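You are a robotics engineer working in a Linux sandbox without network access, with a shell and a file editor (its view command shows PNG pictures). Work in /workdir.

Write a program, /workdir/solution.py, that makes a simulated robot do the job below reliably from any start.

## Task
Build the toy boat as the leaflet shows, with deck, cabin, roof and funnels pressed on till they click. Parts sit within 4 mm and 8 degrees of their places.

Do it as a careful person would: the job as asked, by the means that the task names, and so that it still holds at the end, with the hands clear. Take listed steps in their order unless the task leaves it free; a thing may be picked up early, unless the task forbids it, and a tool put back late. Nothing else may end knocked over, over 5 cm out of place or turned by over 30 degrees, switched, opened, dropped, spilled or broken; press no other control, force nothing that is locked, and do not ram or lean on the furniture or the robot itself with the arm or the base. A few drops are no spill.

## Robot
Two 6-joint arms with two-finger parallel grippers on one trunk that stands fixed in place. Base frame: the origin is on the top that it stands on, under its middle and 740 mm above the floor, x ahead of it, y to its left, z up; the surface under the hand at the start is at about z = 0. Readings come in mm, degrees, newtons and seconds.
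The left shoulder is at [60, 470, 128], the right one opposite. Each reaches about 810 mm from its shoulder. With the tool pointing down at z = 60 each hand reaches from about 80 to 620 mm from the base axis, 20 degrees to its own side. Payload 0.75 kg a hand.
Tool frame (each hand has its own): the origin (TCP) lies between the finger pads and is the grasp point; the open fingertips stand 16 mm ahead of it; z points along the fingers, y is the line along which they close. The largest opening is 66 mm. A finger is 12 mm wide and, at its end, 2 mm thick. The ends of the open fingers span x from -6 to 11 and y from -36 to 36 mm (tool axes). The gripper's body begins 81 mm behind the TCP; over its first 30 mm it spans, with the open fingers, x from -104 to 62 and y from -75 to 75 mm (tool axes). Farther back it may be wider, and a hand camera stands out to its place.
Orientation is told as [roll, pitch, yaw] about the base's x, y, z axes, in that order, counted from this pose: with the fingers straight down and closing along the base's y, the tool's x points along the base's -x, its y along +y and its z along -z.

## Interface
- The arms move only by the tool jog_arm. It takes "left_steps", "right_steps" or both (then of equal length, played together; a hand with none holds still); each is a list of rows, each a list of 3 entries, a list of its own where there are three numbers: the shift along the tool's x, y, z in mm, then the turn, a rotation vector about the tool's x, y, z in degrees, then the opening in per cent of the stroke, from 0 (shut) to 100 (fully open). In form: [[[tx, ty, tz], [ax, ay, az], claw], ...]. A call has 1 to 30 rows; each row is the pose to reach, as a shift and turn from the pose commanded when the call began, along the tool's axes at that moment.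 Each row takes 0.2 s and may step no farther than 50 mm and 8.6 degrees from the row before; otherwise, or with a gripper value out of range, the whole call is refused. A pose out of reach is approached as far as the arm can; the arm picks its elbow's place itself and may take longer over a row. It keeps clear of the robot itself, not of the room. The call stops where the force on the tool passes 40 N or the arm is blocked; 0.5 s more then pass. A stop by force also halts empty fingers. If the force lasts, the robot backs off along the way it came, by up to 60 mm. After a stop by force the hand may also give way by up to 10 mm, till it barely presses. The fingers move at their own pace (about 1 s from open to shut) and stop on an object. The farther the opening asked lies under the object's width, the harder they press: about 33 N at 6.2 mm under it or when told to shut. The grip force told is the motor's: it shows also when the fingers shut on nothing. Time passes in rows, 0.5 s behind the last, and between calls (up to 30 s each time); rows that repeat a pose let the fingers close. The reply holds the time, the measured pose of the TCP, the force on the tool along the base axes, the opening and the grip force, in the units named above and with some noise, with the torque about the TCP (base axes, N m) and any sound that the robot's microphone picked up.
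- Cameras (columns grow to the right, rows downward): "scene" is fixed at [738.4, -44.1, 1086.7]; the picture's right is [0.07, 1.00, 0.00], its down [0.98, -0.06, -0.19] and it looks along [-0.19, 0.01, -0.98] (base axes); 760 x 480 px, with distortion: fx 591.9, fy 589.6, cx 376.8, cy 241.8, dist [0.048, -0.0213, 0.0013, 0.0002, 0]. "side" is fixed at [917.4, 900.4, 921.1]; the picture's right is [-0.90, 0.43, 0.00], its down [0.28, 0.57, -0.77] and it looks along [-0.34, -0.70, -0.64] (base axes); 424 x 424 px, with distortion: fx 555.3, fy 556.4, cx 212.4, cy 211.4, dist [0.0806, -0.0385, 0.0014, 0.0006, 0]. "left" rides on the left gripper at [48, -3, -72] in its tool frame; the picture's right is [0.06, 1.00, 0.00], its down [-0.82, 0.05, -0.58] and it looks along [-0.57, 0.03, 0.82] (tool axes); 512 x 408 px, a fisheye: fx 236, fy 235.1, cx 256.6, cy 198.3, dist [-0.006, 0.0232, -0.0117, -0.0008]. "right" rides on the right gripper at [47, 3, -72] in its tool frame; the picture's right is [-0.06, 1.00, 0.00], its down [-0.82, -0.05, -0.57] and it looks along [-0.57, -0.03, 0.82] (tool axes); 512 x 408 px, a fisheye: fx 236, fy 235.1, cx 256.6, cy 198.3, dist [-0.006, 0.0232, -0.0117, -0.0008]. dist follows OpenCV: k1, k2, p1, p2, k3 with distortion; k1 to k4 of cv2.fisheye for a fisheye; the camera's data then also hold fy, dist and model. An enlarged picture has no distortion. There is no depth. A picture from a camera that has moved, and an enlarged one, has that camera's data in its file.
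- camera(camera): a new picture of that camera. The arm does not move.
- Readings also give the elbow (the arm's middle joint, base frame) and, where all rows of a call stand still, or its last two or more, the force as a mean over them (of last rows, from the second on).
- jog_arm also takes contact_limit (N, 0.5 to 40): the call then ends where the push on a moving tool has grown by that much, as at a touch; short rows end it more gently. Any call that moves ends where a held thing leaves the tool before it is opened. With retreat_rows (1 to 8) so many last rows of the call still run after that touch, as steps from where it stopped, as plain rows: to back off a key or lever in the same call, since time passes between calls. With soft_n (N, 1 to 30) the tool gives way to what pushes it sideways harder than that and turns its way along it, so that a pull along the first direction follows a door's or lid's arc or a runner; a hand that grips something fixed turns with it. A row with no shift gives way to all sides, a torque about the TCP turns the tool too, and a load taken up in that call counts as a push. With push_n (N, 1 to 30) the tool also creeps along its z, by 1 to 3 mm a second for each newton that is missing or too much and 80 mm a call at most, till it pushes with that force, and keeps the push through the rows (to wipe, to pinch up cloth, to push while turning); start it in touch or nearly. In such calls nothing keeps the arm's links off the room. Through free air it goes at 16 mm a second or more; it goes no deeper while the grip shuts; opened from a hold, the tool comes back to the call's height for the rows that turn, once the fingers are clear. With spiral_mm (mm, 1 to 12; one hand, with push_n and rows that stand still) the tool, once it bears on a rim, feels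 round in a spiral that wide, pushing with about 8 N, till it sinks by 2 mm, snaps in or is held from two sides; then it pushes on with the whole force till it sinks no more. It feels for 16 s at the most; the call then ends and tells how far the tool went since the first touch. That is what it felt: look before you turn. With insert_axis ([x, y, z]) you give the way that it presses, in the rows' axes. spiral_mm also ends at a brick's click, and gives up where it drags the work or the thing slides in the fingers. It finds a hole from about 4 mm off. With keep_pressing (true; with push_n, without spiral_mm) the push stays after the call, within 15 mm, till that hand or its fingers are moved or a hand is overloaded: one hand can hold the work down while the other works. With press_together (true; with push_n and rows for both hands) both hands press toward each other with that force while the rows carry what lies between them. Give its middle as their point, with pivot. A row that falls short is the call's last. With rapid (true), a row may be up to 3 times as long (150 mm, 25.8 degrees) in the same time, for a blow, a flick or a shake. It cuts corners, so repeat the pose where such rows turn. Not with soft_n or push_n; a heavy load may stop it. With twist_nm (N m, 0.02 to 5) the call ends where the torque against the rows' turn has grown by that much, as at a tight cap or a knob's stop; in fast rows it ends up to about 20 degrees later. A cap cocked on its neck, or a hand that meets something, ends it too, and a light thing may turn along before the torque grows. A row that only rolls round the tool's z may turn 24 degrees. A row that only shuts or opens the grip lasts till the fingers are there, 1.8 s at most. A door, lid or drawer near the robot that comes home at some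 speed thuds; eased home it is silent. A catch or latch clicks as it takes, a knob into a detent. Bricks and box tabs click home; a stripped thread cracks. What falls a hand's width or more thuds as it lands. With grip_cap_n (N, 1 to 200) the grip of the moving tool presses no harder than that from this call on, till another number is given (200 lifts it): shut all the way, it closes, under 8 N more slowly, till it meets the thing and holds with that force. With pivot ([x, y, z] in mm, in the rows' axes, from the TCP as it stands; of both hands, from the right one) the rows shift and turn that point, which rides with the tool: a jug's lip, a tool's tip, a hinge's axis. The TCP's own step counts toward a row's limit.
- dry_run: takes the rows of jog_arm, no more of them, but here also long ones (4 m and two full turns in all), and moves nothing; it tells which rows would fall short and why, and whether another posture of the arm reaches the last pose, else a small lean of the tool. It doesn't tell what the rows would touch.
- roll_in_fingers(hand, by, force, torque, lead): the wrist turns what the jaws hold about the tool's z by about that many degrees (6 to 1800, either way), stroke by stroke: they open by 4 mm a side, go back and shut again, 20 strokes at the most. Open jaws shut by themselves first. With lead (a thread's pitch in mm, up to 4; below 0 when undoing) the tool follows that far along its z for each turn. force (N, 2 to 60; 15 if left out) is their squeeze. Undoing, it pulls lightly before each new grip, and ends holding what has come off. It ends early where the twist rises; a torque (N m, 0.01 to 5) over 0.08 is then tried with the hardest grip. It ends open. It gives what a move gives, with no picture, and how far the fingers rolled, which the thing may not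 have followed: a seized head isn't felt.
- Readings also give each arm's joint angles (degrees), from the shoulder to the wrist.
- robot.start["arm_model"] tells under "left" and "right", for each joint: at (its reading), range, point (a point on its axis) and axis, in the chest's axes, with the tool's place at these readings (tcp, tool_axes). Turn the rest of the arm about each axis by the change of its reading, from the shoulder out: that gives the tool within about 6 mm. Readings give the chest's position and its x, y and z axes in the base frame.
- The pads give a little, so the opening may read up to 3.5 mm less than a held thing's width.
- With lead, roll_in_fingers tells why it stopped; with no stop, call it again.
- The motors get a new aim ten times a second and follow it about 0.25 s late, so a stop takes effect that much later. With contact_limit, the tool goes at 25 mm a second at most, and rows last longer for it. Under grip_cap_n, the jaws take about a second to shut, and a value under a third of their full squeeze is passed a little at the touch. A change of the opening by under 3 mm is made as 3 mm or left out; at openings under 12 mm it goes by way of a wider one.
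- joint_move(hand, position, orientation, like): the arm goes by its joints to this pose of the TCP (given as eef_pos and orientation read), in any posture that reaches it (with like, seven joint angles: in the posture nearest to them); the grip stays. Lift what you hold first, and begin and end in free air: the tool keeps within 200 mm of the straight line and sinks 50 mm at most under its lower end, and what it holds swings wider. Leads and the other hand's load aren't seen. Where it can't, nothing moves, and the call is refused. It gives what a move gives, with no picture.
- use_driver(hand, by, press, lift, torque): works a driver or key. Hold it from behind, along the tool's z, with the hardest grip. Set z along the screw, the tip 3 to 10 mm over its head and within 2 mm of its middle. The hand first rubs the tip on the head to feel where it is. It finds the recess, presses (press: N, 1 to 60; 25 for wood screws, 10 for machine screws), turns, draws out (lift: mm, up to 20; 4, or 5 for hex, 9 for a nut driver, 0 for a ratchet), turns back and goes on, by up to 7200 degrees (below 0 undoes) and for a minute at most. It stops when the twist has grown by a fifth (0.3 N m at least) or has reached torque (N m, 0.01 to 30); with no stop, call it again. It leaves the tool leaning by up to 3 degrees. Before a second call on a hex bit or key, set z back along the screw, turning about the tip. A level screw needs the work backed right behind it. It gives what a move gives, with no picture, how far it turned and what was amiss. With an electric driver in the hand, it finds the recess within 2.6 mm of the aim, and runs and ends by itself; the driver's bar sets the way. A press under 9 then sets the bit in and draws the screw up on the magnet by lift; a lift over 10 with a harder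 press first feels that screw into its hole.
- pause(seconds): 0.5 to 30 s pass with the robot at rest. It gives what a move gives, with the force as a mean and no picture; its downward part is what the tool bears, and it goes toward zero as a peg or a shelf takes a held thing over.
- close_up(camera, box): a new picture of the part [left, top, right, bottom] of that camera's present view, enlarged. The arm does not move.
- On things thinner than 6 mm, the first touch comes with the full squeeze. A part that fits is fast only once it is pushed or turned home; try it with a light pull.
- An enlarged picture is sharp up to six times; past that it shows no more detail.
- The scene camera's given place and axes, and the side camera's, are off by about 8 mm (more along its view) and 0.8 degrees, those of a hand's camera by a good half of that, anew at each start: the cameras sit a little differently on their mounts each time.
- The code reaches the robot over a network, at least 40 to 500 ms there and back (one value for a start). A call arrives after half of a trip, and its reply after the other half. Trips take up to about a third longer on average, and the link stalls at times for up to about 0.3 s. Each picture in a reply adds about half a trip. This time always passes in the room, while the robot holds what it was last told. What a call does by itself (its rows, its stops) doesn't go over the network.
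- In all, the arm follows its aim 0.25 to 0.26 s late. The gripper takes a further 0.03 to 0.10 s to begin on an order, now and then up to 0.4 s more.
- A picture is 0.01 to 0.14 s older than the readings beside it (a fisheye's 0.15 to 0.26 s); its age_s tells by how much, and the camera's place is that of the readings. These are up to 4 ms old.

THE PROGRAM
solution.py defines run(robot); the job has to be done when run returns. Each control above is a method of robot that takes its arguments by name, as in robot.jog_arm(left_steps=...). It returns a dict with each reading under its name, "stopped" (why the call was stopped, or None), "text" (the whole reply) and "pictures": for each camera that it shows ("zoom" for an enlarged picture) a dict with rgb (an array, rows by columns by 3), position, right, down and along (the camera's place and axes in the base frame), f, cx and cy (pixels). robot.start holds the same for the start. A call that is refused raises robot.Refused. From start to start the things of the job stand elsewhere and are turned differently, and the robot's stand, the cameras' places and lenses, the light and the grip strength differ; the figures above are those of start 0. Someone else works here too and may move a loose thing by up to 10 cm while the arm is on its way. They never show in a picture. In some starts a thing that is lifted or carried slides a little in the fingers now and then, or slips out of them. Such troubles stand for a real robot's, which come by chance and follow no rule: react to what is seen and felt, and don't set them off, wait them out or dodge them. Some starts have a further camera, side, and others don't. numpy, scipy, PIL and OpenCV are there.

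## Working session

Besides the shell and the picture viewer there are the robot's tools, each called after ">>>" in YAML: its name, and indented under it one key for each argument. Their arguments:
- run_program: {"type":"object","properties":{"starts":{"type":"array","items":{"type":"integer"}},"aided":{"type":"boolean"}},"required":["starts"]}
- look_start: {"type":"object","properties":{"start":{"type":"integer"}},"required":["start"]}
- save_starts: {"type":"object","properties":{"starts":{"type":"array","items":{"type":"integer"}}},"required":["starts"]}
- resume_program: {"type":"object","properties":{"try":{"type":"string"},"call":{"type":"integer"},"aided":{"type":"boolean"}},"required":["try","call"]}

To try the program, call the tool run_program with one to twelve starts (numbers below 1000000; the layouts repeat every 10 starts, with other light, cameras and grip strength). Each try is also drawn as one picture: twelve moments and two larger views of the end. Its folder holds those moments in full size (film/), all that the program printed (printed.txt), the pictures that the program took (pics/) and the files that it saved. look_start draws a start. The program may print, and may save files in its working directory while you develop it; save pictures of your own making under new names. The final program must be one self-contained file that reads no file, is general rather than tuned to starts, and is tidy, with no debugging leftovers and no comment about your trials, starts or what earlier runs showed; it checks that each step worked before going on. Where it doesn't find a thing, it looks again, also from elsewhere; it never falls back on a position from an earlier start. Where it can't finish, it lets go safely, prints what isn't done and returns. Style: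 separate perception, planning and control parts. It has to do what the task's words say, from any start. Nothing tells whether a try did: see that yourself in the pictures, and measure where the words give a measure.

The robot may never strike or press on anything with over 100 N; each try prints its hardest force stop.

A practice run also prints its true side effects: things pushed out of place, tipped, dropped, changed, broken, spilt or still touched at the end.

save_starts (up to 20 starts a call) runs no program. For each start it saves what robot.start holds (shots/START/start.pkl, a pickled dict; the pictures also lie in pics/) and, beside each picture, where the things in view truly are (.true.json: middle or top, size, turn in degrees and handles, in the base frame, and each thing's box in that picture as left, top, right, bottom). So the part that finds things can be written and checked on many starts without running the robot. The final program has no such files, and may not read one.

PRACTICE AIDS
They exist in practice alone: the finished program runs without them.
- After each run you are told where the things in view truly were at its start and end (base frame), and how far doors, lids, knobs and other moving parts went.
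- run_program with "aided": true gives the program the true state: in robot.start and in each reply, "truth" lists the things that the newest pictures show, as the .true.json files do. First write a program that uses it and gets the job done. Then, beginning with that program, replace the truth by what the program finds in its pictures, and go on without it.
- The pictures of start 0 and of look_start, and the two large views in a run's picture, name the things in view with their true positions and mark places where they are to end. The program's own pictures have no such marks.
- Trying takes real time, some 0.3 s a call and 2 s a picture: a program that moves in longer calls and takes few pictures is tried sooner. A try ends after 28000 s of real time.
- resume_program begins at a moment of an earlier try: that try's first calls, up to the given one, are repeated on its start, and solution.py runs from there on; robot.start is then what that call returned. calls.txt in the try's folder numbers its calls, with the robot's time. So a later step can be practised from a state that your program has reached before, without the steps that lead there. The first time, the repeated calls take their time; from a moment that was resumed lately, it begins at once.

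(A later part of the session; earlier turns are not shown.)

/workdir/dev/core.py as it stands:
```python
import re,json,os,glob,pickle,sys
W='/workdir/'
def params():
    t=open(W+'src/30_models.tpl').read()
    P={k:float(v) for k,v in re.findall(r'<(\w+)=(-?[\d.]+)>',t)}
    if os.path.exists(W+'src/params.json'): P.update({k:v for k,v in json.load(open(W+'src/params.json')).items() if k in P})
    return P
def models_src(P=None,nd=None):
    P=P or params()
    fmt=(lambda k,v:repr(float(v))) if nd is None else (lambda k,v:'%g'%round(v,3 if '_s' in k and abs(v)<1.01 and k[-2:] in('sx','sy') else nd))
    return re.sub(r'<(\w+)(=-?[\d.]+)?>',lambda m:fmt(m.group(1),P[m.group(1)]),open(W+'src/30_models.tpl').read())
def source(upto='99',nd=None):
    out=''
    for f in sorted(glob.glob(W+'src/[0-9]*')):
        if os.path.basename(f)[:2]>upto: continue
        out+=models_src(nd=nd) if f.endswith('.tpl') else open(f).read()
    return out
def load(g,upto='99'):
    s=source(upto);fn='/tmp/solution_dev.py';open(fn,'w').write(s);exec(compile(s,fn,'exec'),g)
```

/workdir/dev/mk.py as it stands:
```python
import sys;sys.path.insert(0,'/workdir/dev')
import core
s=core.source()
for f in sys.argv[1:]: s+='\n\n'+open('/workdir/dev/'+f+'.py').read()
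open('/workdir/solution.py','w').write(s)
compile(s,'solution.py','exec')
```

```bash
cd /workdir && wc -l src/* dev/harness.py dev/core.py dev/mk.py && cat src/10_geometry.py src/20_shape.py
```

```text
    95 src/10_geometry.py
   233 src/20_shape.py
   137 src/30_models.tpl
   298 src/40_fit.py
   151 src/50_world.py
   125 src/52_kit.py
   195 src/55_eyes.py
   236 src/60_plan.py
   172 src/70_arm.py
   128 src/80_build.py
   149 src/90_job.py
   132 src/params.json
    74 dev/harness.py
    19 dev/core.py
     6 dev/mk.py
  2150 total
"""Build the toy boat of the leaflet with two arms and their hand cameras.

Lengths are in mm.  A pose is a 4 x 4 matrix; a twist is a small motion (shift, turn in
radians) along a pose's own axes.
"""
import itertools

import cv2
import numpy as np
from scipy.optimize import lsq_linear
from scipy.spatial.transform import Rotation

# ======================================================================================
# Geometry
# ======================================================================================

DEG = np.pi / 180
EX, EY, UP = np.eye(3)
FINGERS_DOWN = np.diag([-1.0, 1.0, -1.0])


def unit(v):
    v = np.asarray(v, float)
    return v / np.maximum(np.linalg.norm(v, axis=-1, keepdims=True), 1e-12)


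def turn(vector):
    return cv2.Rodrigues(np.asarray(vector, float).reshape(3, 1))[0]


def turn_vector(matrix):
    return Rotation.from_matrix(matrix).as_rotvec()


def pose(rotation=np.eye(3), place=(0, 0, 0)):
    result = np.eye(4)
    result[:3, :3], result[:3, 3] = rotation, place
    return result


def shift(x, y, z):
    return pose(place=(x, y, z))


def upright(place, heading):
    return pose(turn(UP * heading), place)


def heading_of(frame):
    return np.arctan2(frame[1, 0] - frame[0, 1], frame[0, 0] + frame[1, 1])


def lean_of(frame):
    return np.arccos(np.clip(frame[2, 2], -1, 1))


def wrapped(angle, period=2 * np.pi):
    return (angle + period / 2) % period - period / 2


def inverse(frame):
    return pose(frame[:3, :3].T, -frame[:3, :3].T @ frame[:3, 3])


def carry(frame, points):
    return np.asarray(points, float) @ frame[:3, :3].T + frame[:3, 3]


def twisted(frame, twist):
    return frame @ pose(turn(twist[3:]), twist[:3])


def twist_between(first, second):
    step = inverse(first) @ second
    return np.r_[step[:3, 3], turn_vector(step[:3, :3])]


def twist_map(frame):
    """The matrix that tells a twist of `frame` along the axes of its parent."""
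    rotation = frame[:3, :3]
    result = np.zeros((6, 6))
    result[:3, :3] = result[3:, 3:] = rotation
    result[:3, 3:] = np.cross(frame[:3, 3], rotation.T).T
    return result


def spread(shifts, turns_deg):
    """The covariance of a twist from its standard deviations."""
    return np.diag(np.r_[np.ones(3) * shifts, np.ones(3) * turns_deg * DEG] ** 2)


def resting_spread(frame, slide, spin_deg, height=0.7, lean_deg=0.4):
    """The covariance of a pose that rests on a level floor."""
    axes = twist_map(pose(frame[:3, :3].T))
    return axes @ spread((slide, slide, height), (lean_deg, lean_deg, spin_deg)) @ axes.T

# ======================================================================================
# Perception: shapes and their outlines
# ======================================================================================

class Shape:
    """A rigid thing: sampled curves that may show as edges, and a skin that hides things.

    A curve sample is a ball of some radius on a core line, with the normals of the two faces
    that meet there.  That covers sharp edges, rounded edges, cylinders and cones alike.
    """

    def __init__(self, step=1.0):
        self.step = step
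        self.curves = np.zeros((0, 18))
        self.skin = np.zeros((0, 3, 3))
        self.skin_paint = np.zeros(0, int)
        self.points = None

    def add(self, other, frame=np.eye(4)):
        curves = other.curves.copy()
        curves[:, :3] = carry(frame, curves[:, :3])
        for k in (3, 6, 9):
            curves[:, k:k + 3] = curves[:, k:k + 3] @ frame[:3, :3].T
        self.curves = np.vstack([self.curves, curves])
        self.skin = np.concatenate([self.skin, carry(frame, other.skin)])
        self.skin_paint = np.r_[self.skin_paint, other.skin_paint]
        return self

    def curve(self, core, along, first, second, step, paint, radius=0.0, slope=0.0, kind="ridge",
              crease=1.0):
        """kind: a "ridge" can be a silhouette, a "seam" never is, a "tube" always is."""
        rows = np.zeros((len(core), 18))
        rows[:, :3], rows[:, 3:6], rows[:, 6:9], rows[:, 9:12] = core, along, first, second
        cosine = (rows[:, 6:9] * rows[:, 9:12]).sum(1)
        width = {"ridge": np.sqrt(np.clip((1 + cosine) / 2, 0, 1)), "seam": 2, "tube": -2}[kind]
        for k, value in enumerate((radius, slope, width, crease * (kind != "tube"), step, paint)):
            rows[:, 12 + k] = value
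        self.curves = np.vstack([self.curves, rows])

    def fractions(self, length, least=1):
        count = max(least, int(length / self.step + 0.37))
        return (np.arange(count)[:, None] + 0.5) / count, length / count

    def line(self, start, end, first, second, paint, **style):
        start, end = np.asarray(start, float), np.asarray(end, float)
        share, step = self.fractions(np.linalg.norm(end - start))
        self.curve(start + share * (end - start), unit(end - start), first, second, step, paint, **style)

    def cover(self, rings, paint, capped=True):
        """Skin between rings that run anticlockwise and rise on the outside."""
        rings = np.asarray(rings, float)
        if capped:
            rings = np.concatenate([np.broadcast_to(rings[0].mean(0), rings[:1].shape), rings,
                                    np.broadcast_to(rings[-1].mean(0), rings[:1].shape)])
        following = np.roll(rings, -1, axis=1)
        skin = np.concatenate([np.stack([rings[:-1], following[:-1], following[1:]], 2),
                               np.stack([rings[:-1], following[1:], rings[1:]], 2)]).reshape(-1, 3, 3)
        skin = skin[np.linalg.norm(np.cross(skin[:, 1] - skin[:, 0], skin[:, 2] - skin[:, 0]), axis=1) > 1e-3]
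        self.skin = np.concatenate([self.skin, skin])
        self.skin_paint = np.r_[self.skin_paint, np.full(len(skin), paint)]

    def loft(self, rings, paint, levels=None, uprights=True):
        """A flat-faced body through polygons; `levels` names those whose edges are drawn."""
        rings = np.asarray(rings, float)
        following = np.roll(rings, -1, axis=1)
        sides = unit(np.cross(following[:-1] - rings[1:], following[1:] - rings[:-1]))
        lids = np.broadcast_to(UP, rings[:1].shape)
        faces = np.concatenate([-lids, sides, lids])

        def edge(start, end, first, second):
            bend = np.cross(first, second) @ unit(end - start)
            if abs(bend) > 0.05:
                self.line(start, end, first, second, paint, kind="ridge" if bend > 0 else "seam",
                          crease=float(first @ second < 0.75))

        for level in range(len(rings)):
            for k in range(rings.shape[1]):
                if levels is None or level in levels:
                    edge(rings[level, k], following[level, k], faces[level + 1, k], faces[level, k])
                if uprights and level + 1 < len(rings) and rings[level + 1, k, 2] > rings[level, k, 2]:
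                    edge(rings[level, k], rings[level + 1, k], sides[level, k - 1], sides[level, k])
        self.cover(rings, paint)
        return self

    def block(self, low, high, radius, paint, foot=True, crease=0.5):
        """A box with rounded edges; without `foot` it grows out of a face under it."""
        low, high = np.array(low, float) + radius, np.array(high, float) - radius
        if not foot:
            low[2] -= radius
        for axis in range(3):
            others = [(axis + 1) % 3, (axis + 2) % 3]
            for signs in ((1, 1), (1, -1), (-1, 1), (-1, -1)):
                start, normals = low.copy(), np.eye(3)[others] * np.array(signs)[:, None]
                start[others] = np.where(np.array(signs) > 0, high[others], low[others])
                end = start.copy()
                end[axis] = high[axis]
                if foot or normals[:, 2].min() >= 0:
                    self.line(start, end, *normals, paint, radius=radius, crease=crease)
        corners = np.array([[high[0], low[1]], high[:2], [low[0], high[1]], low[:2]]).repeat(2, axis=0)
        outward = np.array([[0, -1], [1, 0], [1, 0], [0, 1], [0, 1], [-1, 0], [-1, 0], [0, -1]])
        self.cover([np.c_[corners + outward * grow, np.full(8, z)] for grow, z in
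                    ((0, low[2] - radius * foot), (radius, low[2]), (radius, high[2]), (0, high[2] + radius))], paint)
        return self

    def lathe(self, profile, paint, centre=(0, 0), crease=1.0, sides=12, capped=True):
        """A turned body from (radius, height, rounding) points, rising on the outside.

        A rounding of None draws no edge at that point.  `paint` may be a list, one entry a point.
        """
        points = np.array([p[:2] for p in profile], float)
        paints = np.broadcast_to(paint, len(points))
        ways = np.vstack([[1, 0], unit(np.diff(points, axis=0)), [-1, 0]])
        normals = np.c_[ways[:, 1], -ways[:, 0]]
        middle = np.r_[centre, 0.0]
        rims = []
        for k, (point, rounding) in enumerate(zip(points, (p[2] for p in profile))):
            first, second = normals[k], normals[k + 1]
            convex = first[0] * second[1] - first[1] * second[0] > 1e-6
            radius = (rounding or 0) * convex
            core = point - radius * (first + second) / max(1 + first @ second, 1e-6)
            rims.append([core + radius * n for n in (first, unit(first + second), second)][:3 if radius else 1])
            if rounding is None:
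                continue
            share, step = self.fractions(2 * np.pi * point[0], 12)
            out = np.c_[np.cos(2 * np.pi * share), np.sin(2 * np.pi * share), 0 * share]
            self.curve(middle + out * core[0] + UP * core[1], np.cross(UP, out), out * first[0] + UP * first[1],
                       out * second[0] + UP * second[1], step, paints[k], radius=radius,
                       kind="ridge" if convex else "seam",
                       crease=crease * (radius < 1.6) * (1.0 if first @ second < 0.9 or not convex else 0.0))
        for k in range(len(points) - 1):
            start, end, normal = rims[k][-1], rims[k + 1][0], normals[k + 1]
            if normal[0] > 0.7 and end[1] - start[1] > 0.5 and (profile[k][2], profile[k + 1][2]) != (None, None):
                share, step = self.fractions(end[1] - start[1])
                wall = start + share * (end - start)
                radius = wall[:, 0] / normal[0]
                self.curve(middle + UP * (wall[:, 1] - radius * normal[1])[:, None], UP, EX, EX, step, paints[k],
                           radius=radius, slope=normal[1], kind="tube")
        angles = np.arange(sides) * 2 * np.pi / sides
        count = len(self.skin)
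        self.cover([middle + np.c_[r * np.cos(angles), r * np.sin(angles), np.full(sides, z)]
                    for rim in rims for r, z in rim], paints[0], capped)
        nearest = np.searchsorted(np.maximum.accumulate(points[:, 1]), self.skin[count:, :, 2].mean(1), "right") - 1
        self.skin_paint[count:] = paints[np.clip(nearest, 0, len(points) - 1)]
        return self

    def drop(self, where):
        """Leave out the curve samples whose core points `where` picks."""
        self.curves = self.curves[~where(self.curves[:, :3])]
        return self

    def cloud(self):
        """Points every few mm along the skin's edges."""
        if self.points is None:
            first, second = self.skin.reshape(-1, 3), np.roll(self.skin, 1, axis=1).reshape(-1, 3)
            counts = (np.linalg.norm(second - first, axis=1) / 2.5).astype(int) + 1
            points = np.vstack([np.linspace(a, b, n, endpoint=False) for a, b, n in zip(first, second, counts)])
            self.points = points[np.unique(np.round(points / 3), axis=0, return_index=True)[1]]
        return self.points


def first_hits(rays, skin):
    """For rays from the origin: the multiple of each at which it meets the skin, and the face."""
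    normals = np.cross(skin[:, 1] - skin[:, 0], skin[:, 2] - skin[:, 0])
    offsets = (normals * skin[:, 0]).sum(1)
    facing = np.flatnonzero(offsets < 0)
    reach, face = np.full(len(rays), np.inf), np.zeros(len(rays), int)
    rays32 = rays.astype(np.float32)
    inside = np.ones((len(rays), len(facing)), bool)
    for k in range(3):
        inside &= rays32 @ np.cross(skin[facing, k], skin[facing, k - 1]).astype(np.float32).T >= 0
    ray, hit = np.nonzero(inside)
    hit = facing[hit]
    multiple = offsets[hit] / np.minimum((rays[ray] * normals[hit]).sum(1), -1e-9)
    order = np.argsort(-multiple)
    reach[ray[order]], face[ray[order]] = multiple[order], hit[order]
    return reach, face


class Outline:
    """The edges of a shape that a view shows, with the shape at a pose in the camera's frame."""

    def __init__(self, view, shape, frame, screens=None, gap=3.0, clipped=True):
        curves, eye = shape.curves, inverse(frame)[:3, 3]
        sight = curves[:, :3] - eye
        size = curves[:, 16] * view.focal[0] / np.linalg.norm(sight, axis=1)
        kept = np.flatnonzero(np.diff(np.floor(np.r_[0, np.cumsum(size / gap)])) > 0)
        curves, sight, size = curves[kept], sight[kept], np.maximum(size[kept], gap)
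        core, along, first, second = (curves[:, k:k + 3] for k in (0, 3, 6, 9))
        radius, slope, width, crease = curves[:, 12:16].T
        ahead = (sight * along).sum(1)
        square = sight - along * ahead[:, None]
        towards, middle = unit(square), unit(first + second)
        across = np.cross(along, towards)
        tip = (-radius - slope * ahead) / np.maximum(np.linalg.norm(square, axis=1), 1e-9)
        side = np.sqrt(np.clip(1 - slope ** 2 - tip ** 2, 0, 1))
        normal = [slope[:, None] * along + tip[:, None] * towards + sign * side[:, None] * across for sign in (1, -1)]
        valid = [(side > 0.05) & ((n * middle).sum(1) >= width) for n in normal]
        points = [core + radius[:, None] * n for n in normal + [middle]]
        facing = np.maximum((unit(sight) * first).sum(1), (unit(sight) * second).sum(1))
        valid.append((crease > 0) & (facing < -0.08))
        valid, count = np.concatenate(valid), len(curves)
        source = np.tile(np.arange(count), 3)[valid]
        self.source = kept[source]
        self.points, self.normals = np.vstack(points)[valid], np.vstack(normal + [across])[valid]
        self.along, self.paint = along[source], curves[source, 17].astype(int)
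        self.rim = (np.arange(3 * count) < 2 * count)[valid]
        seen_length = np.linalg.norm(np.cross(unit(sight), along), axis=1)[source]
        self.weight = seen_length * size[source] / gap * np.where(self.rim, 1, crease[source])
        self.blur = np.where(self.rim, 0, 0.4 * radius[source])
        self.whole = self.weight.sum()
        self.keep((view.shows(carry(frame, self.points)) | (not clipped)) & (seen_length > 0.2))
        skin, paints = carry(frame, shape.skin), shape.skin_paint
        if screens is not None:
            skin, paints = np.concatenate([skin, screens.skin]), np.r_[paints, screens.skin_paint]
        rays = carry(frame, self.points + 0.3 * self.normals * self.rim[:, None])
        self.keep((1 - first_hits(rays, skin)[0]) * np.linalg.norm(rays, axis=1) < 1.0)
        reach, face = first_hits(carry(frame, self.points + 1.5 * self.normals), skin)
        self.border = self.rim & (np.isinf(reach) | (paints[face] != self.paint))

    def keep(self, chosen):
        for name in ("source", "points", "normals", "along", "paint", "rim", "weight", "blur"):
            setattr(self, name, getattr(self, name)[chosen])

    def in_picture(self, view, frame):
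        """Pixels, unit normals and tangents in the picture, and pixels a mm across the edge."""
        pixels, moved, ahead = (view.project(carry(frame, self.points + 0.1 * d))
                                for d in (0, self.normals, self.along))
        tangent = unit(ahead - pixels)
        normal = tangent[:, ::-1] * (1, -1)
        scale = 10 * ((moved - pixels) * normal).sum(1)
        return pixels, normal * np.sign(scale)[:, None], tangent, np.abs(scale)
```

```bash
cd /workdir && cat src/30_models.tpl src/40_fit.py
```

```text
# ======================================================================================
# Perception: the parts of the kit and the fingers
# ======================================================================================

BLUE, YELLOW, RED, ORANGE, GREEN, BLACK, WHITE, GREY, NAVY, PLAIN = range(10)


def boat_ring(half, z):
    half = np.array(half, float)
    ring = np.vstack([half * (1, -1), half[::-1]])
    return np.c_[ring, np.full(len(ring), z)]


def hull_shape():
    outer = [(-105, <h_y0=17.5>), (<h_x1=-97>, <h_y1=30>), (<h_x2=-80>, <h_y2=35>), (<h_x3=25>, <h_y2>), (<h_x4=55>, <h_y4=31>), (<h_x5=80>, <h_y5=21>), (<h_x6=97>, <h_y6=9.5>), (105, <h_y7=2>)]
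    inner = [(<i_x0=-101>, <i_y0=16>), (<i_x1=-94>, <i_y1=26.5>), (<i_x2=-79.5>, <i_y2=31>), (<i_x3=25>, <i_y2>), (<i_x4=54>, <i_y4=27>), (<i_x5=78>, <i_y5=17.5>), (<i_x6=94>, <i_y6=6.5>), (<i_x7=99>, <i_y7=1>)]
    keel = np.array(outer) * (<k_sx=0.95>, <k_sy=0.82>)
    floor = np.array(inner) * (<f_sx=0.95>, <f_sy=0.78>)
    shape = Shape(1.5).loft([boat_ring(keel, 0), boat_ring(outer, <k_z=14>), boat_ring(outer, 40), boat_ring(inner, 40),
                             boat_ring(inner, <k_z>), boat_ring(floor, FLOOR_Z)], BLUE, levels=(0, 1, 2, 3))
    shape.drop(lambda p: (np.abs(p[:, 0] - NOTCH_X) < 4.5) & (p[:, 2] > 30))
    for side in (1, -1):
        for way in (1, -1):
            x = NOTCH_X + way * <n_w=4>
            shape.line((x, side * <i_y2>, 40), (x, side * <h_y2>, 40), UP, -way * EX, BLUE)
            for y, out in ((<i_y2>, -side), (<h_y2>, side)):
                shape.line((x, side * y, <n_z=26>), (x, side * y, 40), out * EY, -way * EX, BLUE)
    for middle in POCKETS_X:
        for way in (1, -1):
            near, far, arm = (middle + way * d for d in (<b_in=15.7>, <b_out=18.2>, <b_arm=9>))
            for y0, y1, x0 in ((-<b_yo=11.2>, <b_yo>, near), (<b_yi=8.7>, <b_yo>, arm), (-<b_yo>, -<b_yi>, arm)):
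                shape.block((min(x0, far), y0, FLOOR_Z), (max(x0, far), y1, <b_z=10>), 0, BLUE, foot=False)
    return shape


def deck_shape():
    edge = [(-<d_l=105>, <d_y0=17.5>), (<d_x1=-97>, <d_y1=30>), (<d_x2=-80>, <d_y2=35>), (<d_x3=25>, <d_y2>), (<d_x4=55>, <d_y4=31>), (<d_x5=80>, <d_y5=21>), (<d_x6=97>, <d_y6=9.5>), (<d_l>, <d_y7=2>)]
    top = np.array(edge) * (<d_sx=0.993>, <d_sy=0.98>)
    shape = Shape(1.5).loft([boat_ring(edge, <d_z0=4>), boat_ring(edge, <d_z1=7>), boat_ring(top, DECK_TOP)], YELLOW)
    shape.curves[:, 15] = 0
    shape.step = 1.0
    shape.block((CABIN_X - <d_bx=28>, -<d_by=15>, DECK_TOP), (CABIN_X + <d_bx>, <d_by>, <d_bz=20>), <d_br=1>, YELLOW, foot=False)
    shape.lathe([(<p_r=4.7>, DECK_TOP, None), (<p_r>, <p_z=32>, 0), (<p_r2=3.5>, <p_top=35>, 0)], YELLOW, (POST_X, 0))
    shape.lathe([(<c_ro=12.2>, DECK_TOP, None), (<c_ro>, <c_z=16>, 0.4), (<c_ri=9.8>, <c_z>, 0.4), (<c_ri>, DECK_TOP, None)],
                YELLOW, (CUP_X, 0))
    shape.lathe([(<s_ro=7>, DECK_TOP, None), (<s_ro>, <s_z=24>, 0.4), (<s_ri=4.5>, <s_z>, 0.4), (<s_ri>, DECK_TOP, None)],
                YELLOW, (SOCKET_X, 0))
    return shape


def axle_shape():
    half = Shape().lathe([(<a_r=6>, 0, None), (<a_r>, <a_l=28>, 0.5), (<a_rod=3.3>, <a_l>, None), (<a_rod>, <w_0=38>, 0)], YELLOW)
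    for low, high in ((<w_0>, <w_1=40>), (<w_2=51.5>, <w_3=53.5>)):
        half.lathe([(<w_ri=19.5>, low + 0.3, None), (<w_ri>, low, 0), (<w_ro=26>, low, 0), (<w_ro>, high, 0), (<w_ri>, high, 0),
                    (<w_ri>, high - 0.3, None)], RED, sides=16)
    half.lathe([(22, <w_1>, None), (22, <w_2>, None)], RED)
    return Shape().add(half, pose(turn(EY * np.pi / 2))).add(half, pose(turn(-EY * np.pi / 2)))


def ballast_shape():
    """Its glossy sides mirror what is round it, so only the top counts as grey."""
    shape = Shape().block((-<g_x=15>, -<g_y=8>, 0), (<g_x>, <g_y>, 21), <g_r=0.8>, PLAIN, crease=0.5)
    shape.drop(lambda p: p[:, 2] > 19.9)
    return shape.block((-<g_tx=14.8>, -<g_ty=7.8>, <g_z0=20.4>), (<g_tx>, <g_ty>, <g_z=22>), 0.7, GREY, crease=0)


def cabin_shape():
    shape = Shape().block((-<e_x=33>, -<e_y=20>, 0), (<e_x>, <e_y>, CABIN_TOP), <e_r=2.5>, WHITE, crease=0.3)
    shape.block((-<r_x=17>, -<r_y=10>, CABIN_TOP), (<r_x>, <r_y>, <r_z=39>), <r_r=1>, WHITE, foot=False)
    porthole = Shape().lathe([(<o_r=5.3>, 0, None), (<o_r>, <o_h=0.5>, 0), (<o_ri=3.8>, <o_h>, 0), (<o_ri>, 0.1, None)], PLAIN, sides=6)
    for side in (1, -1):
        for x in (-<o_x=20>, 0, <o_x>):
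            shape.add(porthole, pose(turn(-side * EX * np.pi / 2), (x, side * <e_y>, <o_z=20>)))
    return shape


def roof_shape():
    shape = Shape().block((-<t_x=38>, -<t_y=25>, 0), (<t_x>, <t_y>, ROOF_TOP), <t_r=2.5>, RED, crease=0.2)
    for x in (-PEG_X, PEG_X):
        shape.lathe([(<q_r=4.7>, ROOF_TOP, None), (<q_r>, <q_z=19>, 0), (<q_r2=3.5>, <q_top=22>, 0)], RED, (x, 0))
    return shape


def funnel_shape():
    return Shape().lathe([(<u_r=10.2>, 0, 0.5), (<u_r>, <u_b0=20>, 0), (<u_r>, <u_b1=26.5>, 0), (<u_r>, <u_top=36>, 0.8),
                          (<u_ri=7.7>, <u_top>, 0.4), (<u_ri>, 30, None)], [PLAIN, YELLOW, BLACK, BLACK, BLACK, BLACK])


def buoy_shape(paint):
    return Shape().lathe([(<l_ri=6>, 5, None), (<l_ri>, 0, <l_fi=4.5>), (<l_ro=16>, 0, <l_fo=4.8>), (<l_ro>, <l_z=10>, <l_fo>), (<l_ri>, <l_z>, <l_fi>),
                          (<l_ri>, 5, None)], paint, capped=False)


def captain_shape():
    shape = Shape().lathe([(<m_r=9>, 0, 1), (<m_r>, <m_z=20>, 0), (<m_rs=6>, <m_zs=24.5>, 0)], [PLAIN, NAVY, NAVY])
    shape.add(Shape().lathe([(<m_r>, <m_z> - 0.5, 0), (<m_r> - 0.1, <m_z>, None)], NAVY, crease=0))
    shape.lathe([(<m_rh=7.4>, <m_zh=24>, <m_fh=4.5>), (<m_rh>, <m_zc=36.3>, None)], PLAIN)
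    return shape.lathe([(<m_rc=8.3>, <m_zc>, 0.6), (<m_rc>, <m_top=41>, 0.6)], WHITE)


def mast_shape():
    shape = Shape().lathe([(<s_r=3.9>, 0, <s_f=1>), (<s_r>, <s_z0=48>, None)], GREEN)
    shape.lathe([(<s_rc=9.5>, <s_z0>, <s_fc=2>), (<s_rc>, <s_z1=63>, <s_fc>), (<s_r2=4>, <s_z1>, None), (<s_r2>, <s_z2=82>, 0)], GREEN)
    return shape.lathe([(<s_rk=6>, <s_z2>, <s_fk=2>), (<s_rk>, <s_top=93>, <s_fk>)], GREEN)


def tray_shape():
    def ring(inset, z):
        x, y, cut = 110 - inset, 135 - inset, 6
        corner = np.array([(x, y - cut), (x - cut, y)])
        return np.c_[np.vstack([corner, corner[::-1] * (-1, 1), -corner, corner[::-1] * (1, -1)]), np.full(8, z)]

    return Shape(3.0).loft([ring(<y_0=3>, 0), ring(0, TRAY_RIM), ring(<y_2=3>, TRAY_RIM), ring(<y_3=5>, TRAY_FLOOR)], PLAIN,
                           levels=(1, 2, 3), uprights=False)


def finger_shape(opening, margin=0.0):
    """Both fingers in the tool's frame; with a margin, as a screen that hides a little more."""
    sections = ((<F_n2=17.1>, <F_f2=-21.6>, <F_i2=5.3>, <F_o2=16>, -40), (<F_n=4.85>, <F_f=-4.85>, <F_i=0.3>, <F_o=1.8>, 16 + margin))
    if margin:
        sections = ((24, -30, 6, 32, -70), (23, -25, 5, 30, -48)) + sections
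    shape = Shape()
    for side in (1, -1):
        rings = [[(x, side * (opening / 2 + y), z) for x, y in ((far - margin, inner - margin / 3), (near + margin, inner - margin / 3),
                                                                (near + margin, outer + margin), (far - margin, outer + margin))][::side]
                 for near, far, inner, outer, z in sections]
        shape.loft(rings, BLACK, levels=(len(sections) - 1,))
    shape.curves[:, 15] = 0
    return shape


TRAY_FLOOR, TRAY_RIM = 4.0, 13.0
FLOOR_Z, NOTCH_X, POCKETS_X = <FLOOR=4>, <NOTCH=-35>, (<POCK0=-68>, <POCK1=30>)
DECK_TOP, POST_X, CABIN_X, CUP_X, SOCKET_X = <DTOP=8>, <POST=-80>, <CABX=-20>, <CUP=42>, <SOCK=76>
CABIN_TOP, ROOF_TOP, PEG_X = <CTOP=34>, <RTOP=10>, <PEG=18.5>


# ======================================================================================
# Perception: finding a shape's pose in a picture
# ======================================================================================

def ramp(value, low, high):
    return np.clip((value - low) / (high - low), 0, 1)


class View:
    """A picture with its camera's optics."""

    def __init__(self, picture, cast=(0.03, -0.13)):
        self.rgb = np.asarray(picture["rgb"])[..., :3].astype(np.float32)
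        self.size = np.array(self.rgb.shape[1::-1])
        axes = np.array([picture["right"], picture["down"], picture["along"]], float).T
        self.told = pose(Rotation.from_matrix(axes).as_matrix(), picture["position"])
        self.focal = np.array([picture["f"], picture.get("fy") or picture["f"]], float)
        self.centre = np.array([picture["cx"], picture["cy"]], float)
        self.model = picture.get("model")
        self.dist = np.array(picture["dist"], float) if self.model else None
        self.cast = cast
        self.layers = {}

    def project(self, points):
        x, y, z = np.moveaxis(np.asarray(points), -1, 0)
        k = self.dist
        if self.model == "fisheye":
            radius = np.maximum(np.hypot(x, y), 1e-9)
            angle = np.arctan2(radius, z)
            a2 = angle * angle
            gain = angle * (1 + a2 * (k[0] + a2 * (k[1] + a2 * (k[2] + a2 * k[3])))) / radius
            u, v = x * gain, y * gain
        else:
            u, v = x / np.maximum(z, 1e-3), y / np.maximum(z, 1e-3)
            if self.model:
                r2 = np.minimum(u * u + v * v, 2.0)
                gain = 1 + r2 * (k[0] + r2 * (k[1] + r2 * k[4]))
                u, v = (u * gain + 2 * k[2] * u * v + k[3] * (r2 + 2 * u * u),
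                        v * gain + k[2] * (r2 + 2 * v * v) + 2 * k[3] * u * v)
        return np.stack([u, v], -1) * self.focal + self.centre

    def rays(self, pixels):
        """Unit directions in the camera's frame."""
        pixels = np.asarray(pixels, float)
        plane = (pixels - self.centre) / self.focal
        for _ in range(6):
            if self.model == "fisheye":
                angle = np.maximum(np.linalg.norm(plane, axis=-1, keepdims=True), 1e-9)
                rays = np.concatenate([plane * np.sin(angle) / angle, np.cos(angle)], -1)
            else:
                rays = unit(np.concatenate([plane, np.ones_like(plane[..., :1])], -1))
            plane = plane + (pixels - self.project(rays)) / self.focal
        return rays

    def shows(self, points, margin=4):
        pixels = self.project(points)
        return ((pixels > margin) & (pixels < self.size - 1 - margin)).all(-1) & (unit(points)[..., 2] > 0.5)

    def layer(self, name, make):
        if name not in self.layers:
            self.layers[name] = make()
        return self.layers[name]

    def tones(self):
        """Brightness and two colour differences, scaled so that faint edges weigh alike."""
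        def make():
            r, g, b = np.moveaxis(self.rgb, -1, 0)
            tones = np.dstack([(r + g + b) / 3, 1.2 * (r - g), 1.2 * ((r + g) / 2 - b)])
            return cv2.GaussianBlur(tones, (0, 0), 0.7)
        return self.layer("tones", make)

    def chroma(self):
        """Log brightness, and log red and blue over green as they differ from the table top's."""
        def make():
            r, g, b = np.moveaxis(np.log(cv2.GaussianBlur(self.rgb, (0, 0), 0.8) + 4), -1, 0)
            return np.maximum(np.maximum(r, g), b), r - g - self.cast[0], b - g - self.cast[1]
        return self.layer("chroma", make)

    def likeness(self, paint):
        """How much each pixel looks like that paint, 0 to 1."""
        def make():
            light, red, blue = self.chroma()
            dark = np.percentile(light[::4, ::4], 80) - light
            if paint == BLUE:
                return ramp(blue - red, 0.15, 0.45) * ramp(blue, 0.08, 0.2) * ramp(red, 0.03, -0.05)
            if paint == YELLOW:
                return ramp(-blue, 0.22, 0.5) * ramp(red, -0.1, 0.0) * ramp(red, 0.55, 0.4)
            if paint == RED:
                return ramp(red, 0.25, 0.6) * ramp(blue / np.maximum(red, 0.1), -0.55, -0.35)
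            if paint == ORANGE:
                return ramp(red, 0.25, 0.55) * ramp(blue / np.maximum(red, 0.1), -0.25, -0.5)
            if paint == GREEN:
                return ramp(-red, 0.12, 0.35) * ramp(blue, 0.05, -0.1)
            if paint == BLACK:
                return ramp(dark, 0.25, 1.0) * ramp(np.hypot(red, blue), 0.5, 0.35)
            if paint == NAVY:
                return ramp(dark, 0.3, 0.8) * ramp(blue, 0.15, 0.35) * ramp(red, -0.6, -0.4)
            if paint == WHITE:
                return ramp(blue, -0.07, 0.01) * ramp(np.hypot(red, blue), 0.3, 0.18) * ramp(dark, 0.9, 0.5)
            if paint == GREY:
                return ramp(blue, -0.04, 0.08) * ramp(np.hypot(red, blue), 0.42, 0.3) * ramp(dark, 1.4, 1.0)
            return np.zeros_like(light)
        return self.layer(paint, lambda: make().astype(np.float32))


def sample(image, pixels):
    pixels = np.asarray(pixels, np.float32)
    return cv2.remap(image, pixels[..., 0], pixels[..., 1], cv2.INTER_LINEAR, borderMode=cv2.BORDER_REPLICATE)


class Sighting:
    """A fitted pose in the camera's frame, what the picture tells about it, and how well it fits."""

    def __init__(self, frame, information=np.zeros((6, 6)), match=0.0, colour=0.0, share=0.0):
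        self.frame, self.information, self.match, self.colour, self.share = frame, information, match, colour, share


def edge_candidates(view, outline, frame, reach):
    """The likeliest picture edges across each outline point: offsets in pixels and strengths."""
    pixels, normal, tangent, scale = outline.in_picture(view, frame)
    steps = np.arange(-reach - 2, reach + 3)
    lines = pixels[:, None] + steps[:, None] * normal[:, None]
    tones = sum(sample(view.tones(), lines + k * tangent[:, None]) for k in (-3, -1.5, 0, 1.5, 3)) / 5
    slope = np.linalg.norm(tones[:, 2:] - tones[:, :-2], axis=2) / 2
    before, here, after = slope[:, :-2], slope[:, 1:-1], slope[:, 2:]
    offsets = steps[2:-2] + np.clip((after - before) / np.maximum(2 * (2 * here - before - after), 1e-6), -0.5, 0.5)
    faint = 0.8 + 0.012 * tones[:, 2:-2, 0]
    strength = (here >= before) * (here > after) * ramp(here / faint, 0.5, 1.5) * (here / (here + 4 * faint))
    colour = np.zeros(len(pixels))
    for paint in set(outline.paint[outline.border]) - {PLAIN}:
        rows = outline.border & (outline.paint == paint)
        inner, outer = (sample(view.likeness(paint), lines[rows, 2:-2] + k * normal[rows, None]) for k in (-3, 3))
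        trust = 0.5 if paint in (WHITE, GREY, BLACK, NAVY) else 0.85
        strength[rows] *= 1.5 * np.clip(1 - trust + trust * (inner - outer), 0.05, 1)
        colour[rows] = (inner - outer)[:, reach]
    best = np.argsort(-strength, axis=1)[:, :4]
    return np.take_along_axis(offsets, best, 1), np.take_along_axis(strength, best, 1), scale, colour


def refine(view, shape, frame, expected, doubt, screens=None, reaches=(7, 4, 3)):
    """Fit the outline to the picture's edges, held by an expected pose and its covariance."""
    belief = np.linalg.inv(doubt)
    for reach in reaches:
        outline = Outline(view, shape, frame, screens)
        if len(outline.points) < 12:
            return Sighting(frame)
        offsets, strength, scale, colour = edge_candidates(view, outline, frame, reach)
        slopes = np.c_[outline.normals, np.cross(outline.points, outline.normals)] * scale[:, None]
        softness = (outline.blur * scale) ** 2
        strayed, step = twist_between(expected, frame), np.zeros(6)
        for width in np.geomspace(reach / 2, max(reach / 5, 0.8), 6):
            misses = offsets - (slopes @ step)[:, None]
            odds = strength * np.exp(-misses ** 2 / (2 * (width ** 2 + softness))[:, None])
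            odds /= odds.sum(1, keepdims=True) + 0.06
            trust = outline.weight / (2 * width ** 2 + 4 * softness + (0.25 * scale) ** 2)
            information = slopes.T @ (slopes * (trust * odds.sum(1))[:, None])
            pull = slopes.T @ (trust * (odds * offsets).sum(1))
            step = np.linalg.solve(information + belief, pull - belief @ strayed)
        frame = twisted(frame, step)
    tinted = outline.weight * (outline.border & (outline.paint != PLAIN))
    sighting = Sighting(frame, information, np.average(odds.sum(1), weights=outline.weight + 1e-9),
                        np.average(colour, weights=tinted + 1e-9), outline.weight.sum() / outline.whole)
    sighting.detail = outline, slopes, trust * odds.sum(1), (odds * misses).sum(1) / (odds.sum(1) + 1e-9)
    return sighting


def evidence(view, paints, grain):
    """Coarse maps for the search, `grain` pixels a cell: edges by direction, and paints."""
    def shrunk(image):
        return cv2.resize(image, None, fx=1 / grain, fy=1 / grain, interpolation=cv2.INTER_AREA)

    def edges():
        fine = max(1, grain // 2)
        tones = cv2.resize(view.tones(), None, fx=1 / fine, fy=1 / fine, interpolation=cv2.INTER_AREA)
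        du, dv = cv2.Sobel(tones, -1, 1, 0) / 8, cv2.Sobel(tones, -1, 0, 1) / 8
        uu, uv, vv = (du * du).sum(2), (du * dv).sum(2), (dv * dv).sum(2)
        total = uu + vv + 1e-6
        strength = total / (total + (2 + 0.035 * tones[..., 0]) ** 2)
        maps = []
        for angle in np.arange(8) * np.pi / 8:
            c, s = np.cos(angle), np.sin(angle)
            aligned = strength * np.clip((c * c * uu + 2 * c * s * uv + s * s * vv) / total, 0, 1) ** 4
            aligned = cv2.dilate(aligned.astype(np.float32), np.ones((2 + (grain > 1),) * 2))
            maps.append(cv2.resize(aligned, shrunk(view.rgb[..., 0]).shape[::-1], interpolation=cv2.INTER_AREA))
        return np.array([cv2.GaussianBlur(m, (0, 0), 0.7) for m in maps])

    tints = {p: view.layer((p, grain), lambda: cv2.GaussianBlur(shrunk(view.likeness(p)), (0, 0), 0.7)) for p in paints}
    return view.layer(("edges", grain), edges), tints


class Template:
    """A few points of an outline, to judge quickly how well each of many poses suits a picture."""

    def __init__(self, view, outline, frame, count):
        self.view, self.random = view, np.random.default_rng(len(outline.points))
        marks = np.cumsum(outline.weight) / outline.weight.sum()
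        chosen = np.searchsorted(marks, (np.arange(count) + 0.5) / count)
        self.pixels, self.across, _, self.scale = (values[chosen] for values in outline.in_picture(view, frame))
        self.points, self.normals = outline.points[chosen], outline.normals[chosen]
        self.paint = np.where(outline.border, outline.paint, PLAIN)[chosen]
        self.bins = np.round(np.arctan2(self.across[:, 1], self.across[:, 0]) * 8 / np.pi).astype(int) % 8

    def scores(self, placed, grain):
        """One score for each copy of the points, placed in the camera's frame."""
        edges, tints = evidence(self.view, set(self.paint) - {PLAIN}, grain)
        cells = (self.view.project(placed) + 0.5) / grain
        limit = np.array(edges.shape[:0:-1]) - 1
        whole = np.clip(cells, 0, limit).astype(int)
        total = edges[self.bins, whole[..., 1], whole[..., 0]].sum(1)
        for tint, image in tints.items():
            rows = self.paint == tint
            inner, outer = (np.clip(cells[:, rows] + k * self.across[rows], 0, limit).astype(int) for k in (-1.5, 1.5))
            total += 1.5 * (image[inner[..., 1], inner[..., 0]] - image[outer[..., 1], outer[..., 0]]).sum(1)
        return total / len(self.points)


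def search(view, shape, expected, doubt, screens=None, keep=3):
    """The poses within the doubt whose outlines suit the picture best, from coarse to fine."""
    outline = Outline(view, shape, expected, screens, gap=2.0)
    if len(outline.points) < 12:
        return []
    template = Template(view, outline, expected, 140)
    points, normals, random = template.points, template.normals, template.random
    root = np.linalg.cholesky(doubt)
    slopes = np.c_[normals, np.cross(points, normals)] * template.scale[:, None] @ root
    sways, modes = np.linalg.eigh(slopes.T @ slopes / len(points))
    sways, root = np.sqrt(np.maximum(sways, 1e-9)), root @ modes
    extent = np.sqrt(np.linalg.eigvalsh(np.cov(template.pixels.T))[0])

    def scores(draws, grain):
        twists = draws @ root.T
        moved = points @ Rotation.from_rotvec(twists[:, 3:]).as_matrix().transpose(0, 2, 1) + twists[:, None, :3]
        return template.scores(carry(expected, moved), grain) - 0.004 * (draws ** 2).sum(1)

    grain = int(2 ** np.clip(np.round(np.log2(min(sways[-1] / 2, extent / 3))), 1, 4))
    draws = 1.3 * random.standard_normal((2500, 6))
    while True:
        for _ in range(2):
            order = np.argsort(-scores(draws, grain))[:400]
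            leaders = []
            while len(order) and len(leaders) < 12:
                leaders.append(draws[order[0]])
                order = order[np.linalg.norm((draws[order] - leaders[-1]) * sways, axis=1) > 1.2 * grain]
            stride = np.minimum(0.7 * grain / sways, 0.6)
            draws = np.vstack([leaders, np.repeat(leaders, 60, axis=0) + stride * random.standard_normal((60 * len(leaders), 6))])
        if grain <= 2:
            return [twisted(expected, root @ leader) for leader in leaders[:keep]]
        grain //= 2


def scan(view, eye, shape, rests, area, ground):
    """The likeliest poses of a shape that lies somewhere in an area, each with its score and doubt.

    The rests are its poses on a floor at the origin, up to 15 degrees apart; `eye` is the camera's
    pose, and `ground` tells the floor's height at places.
    """
    radius = max(np.linalg.norm(carry(rest, shape.cloud())[:, :2], axis=1).max() for rest in rests)
    pitch, to_camera = np.clip(radius / 6, 2.5, 8), inverse(eye)
    count = int(7 * DEG * radius / pitch) + 1
    sways = (np.arange(count) - (count - 1) / 2) * 15 * DEG / count
    spots = np.mgrid[area[0]:area[1]:pitch, area[2]:area[3]:pitch, 0:1].reshape(3, -1).T
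    spots[:, 2] = ground(spots)
    spots = spots[view.shows(carry(to_camera, spots), 10)]
    cells = np.floor((spots[:, :2] - area[::2]) / (0.33 * eye[2, 3])) @ (1, 100)
    found = []
    for cell in np.unique(cells):
        places = spots[cells == cell]
        middle, offsets = shift(*places.mean(0)), (places @ eye[:3, :3]).astype(np.float32)
        grain = max(2, round(pitch * view.focal[0] / np.linalg.norm(middle[:3, 3] - eye[:3, 3])))
        for rest in rests:
            frame = to_camera @ middle @ rest
            template = Template(view, Outline(view, shape, frame, gap=2.0, clipped=False), frame, 64)
            for swayed in (upright((0, 0, 0), sway) @ rest for sway in sways):
                points = carry(to_camera @ swayed, template.points).astype(np.float32)
                scores = template.scores(points + offsets[:, None], grain)
                for _ in range(3):
                    best = scores.argmax()
                    found.append((scores[best], shift(*places[best]) @ swayed))
                    scores[np.linalg.norm(places - places[best], axis=1) < radius] = -np.inf
    found.sort(key=lambda entry: -entry[0])
    leaders = []
    for score, frame in found:
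        if len(leaders) == 12 or score < 0.45 * found[0][0]:
            break
        steps = [twist_between(other, frame) for _, other, _ in leaders]
        if all(np.linalg.norm(step[:3]) > 0.6 * radius or np.linalg.norm(step[3:]) > 35 * DEG for step in steps):
            leaders.append((score, frame, resting_spread(frame, pitch, 6, 2.5, 1)))
    return leaders


def locate(view, shape, expected, doubt, screens=None):
    """The best fit of the shape near an expected pose in the camera's frame."""
    starts = search(view, shape, expected, doubt, screens)
    sightings = [refine(view, shape, start, expected, doubt, screens, (6, 4)) for start in starts + [expected]]
    best = max(sightings, key=lambda s: s.match + 0.5 * s.colour)
    return refine(view, shape, best.frame, expected, doubt, screens, (4, 3))
```

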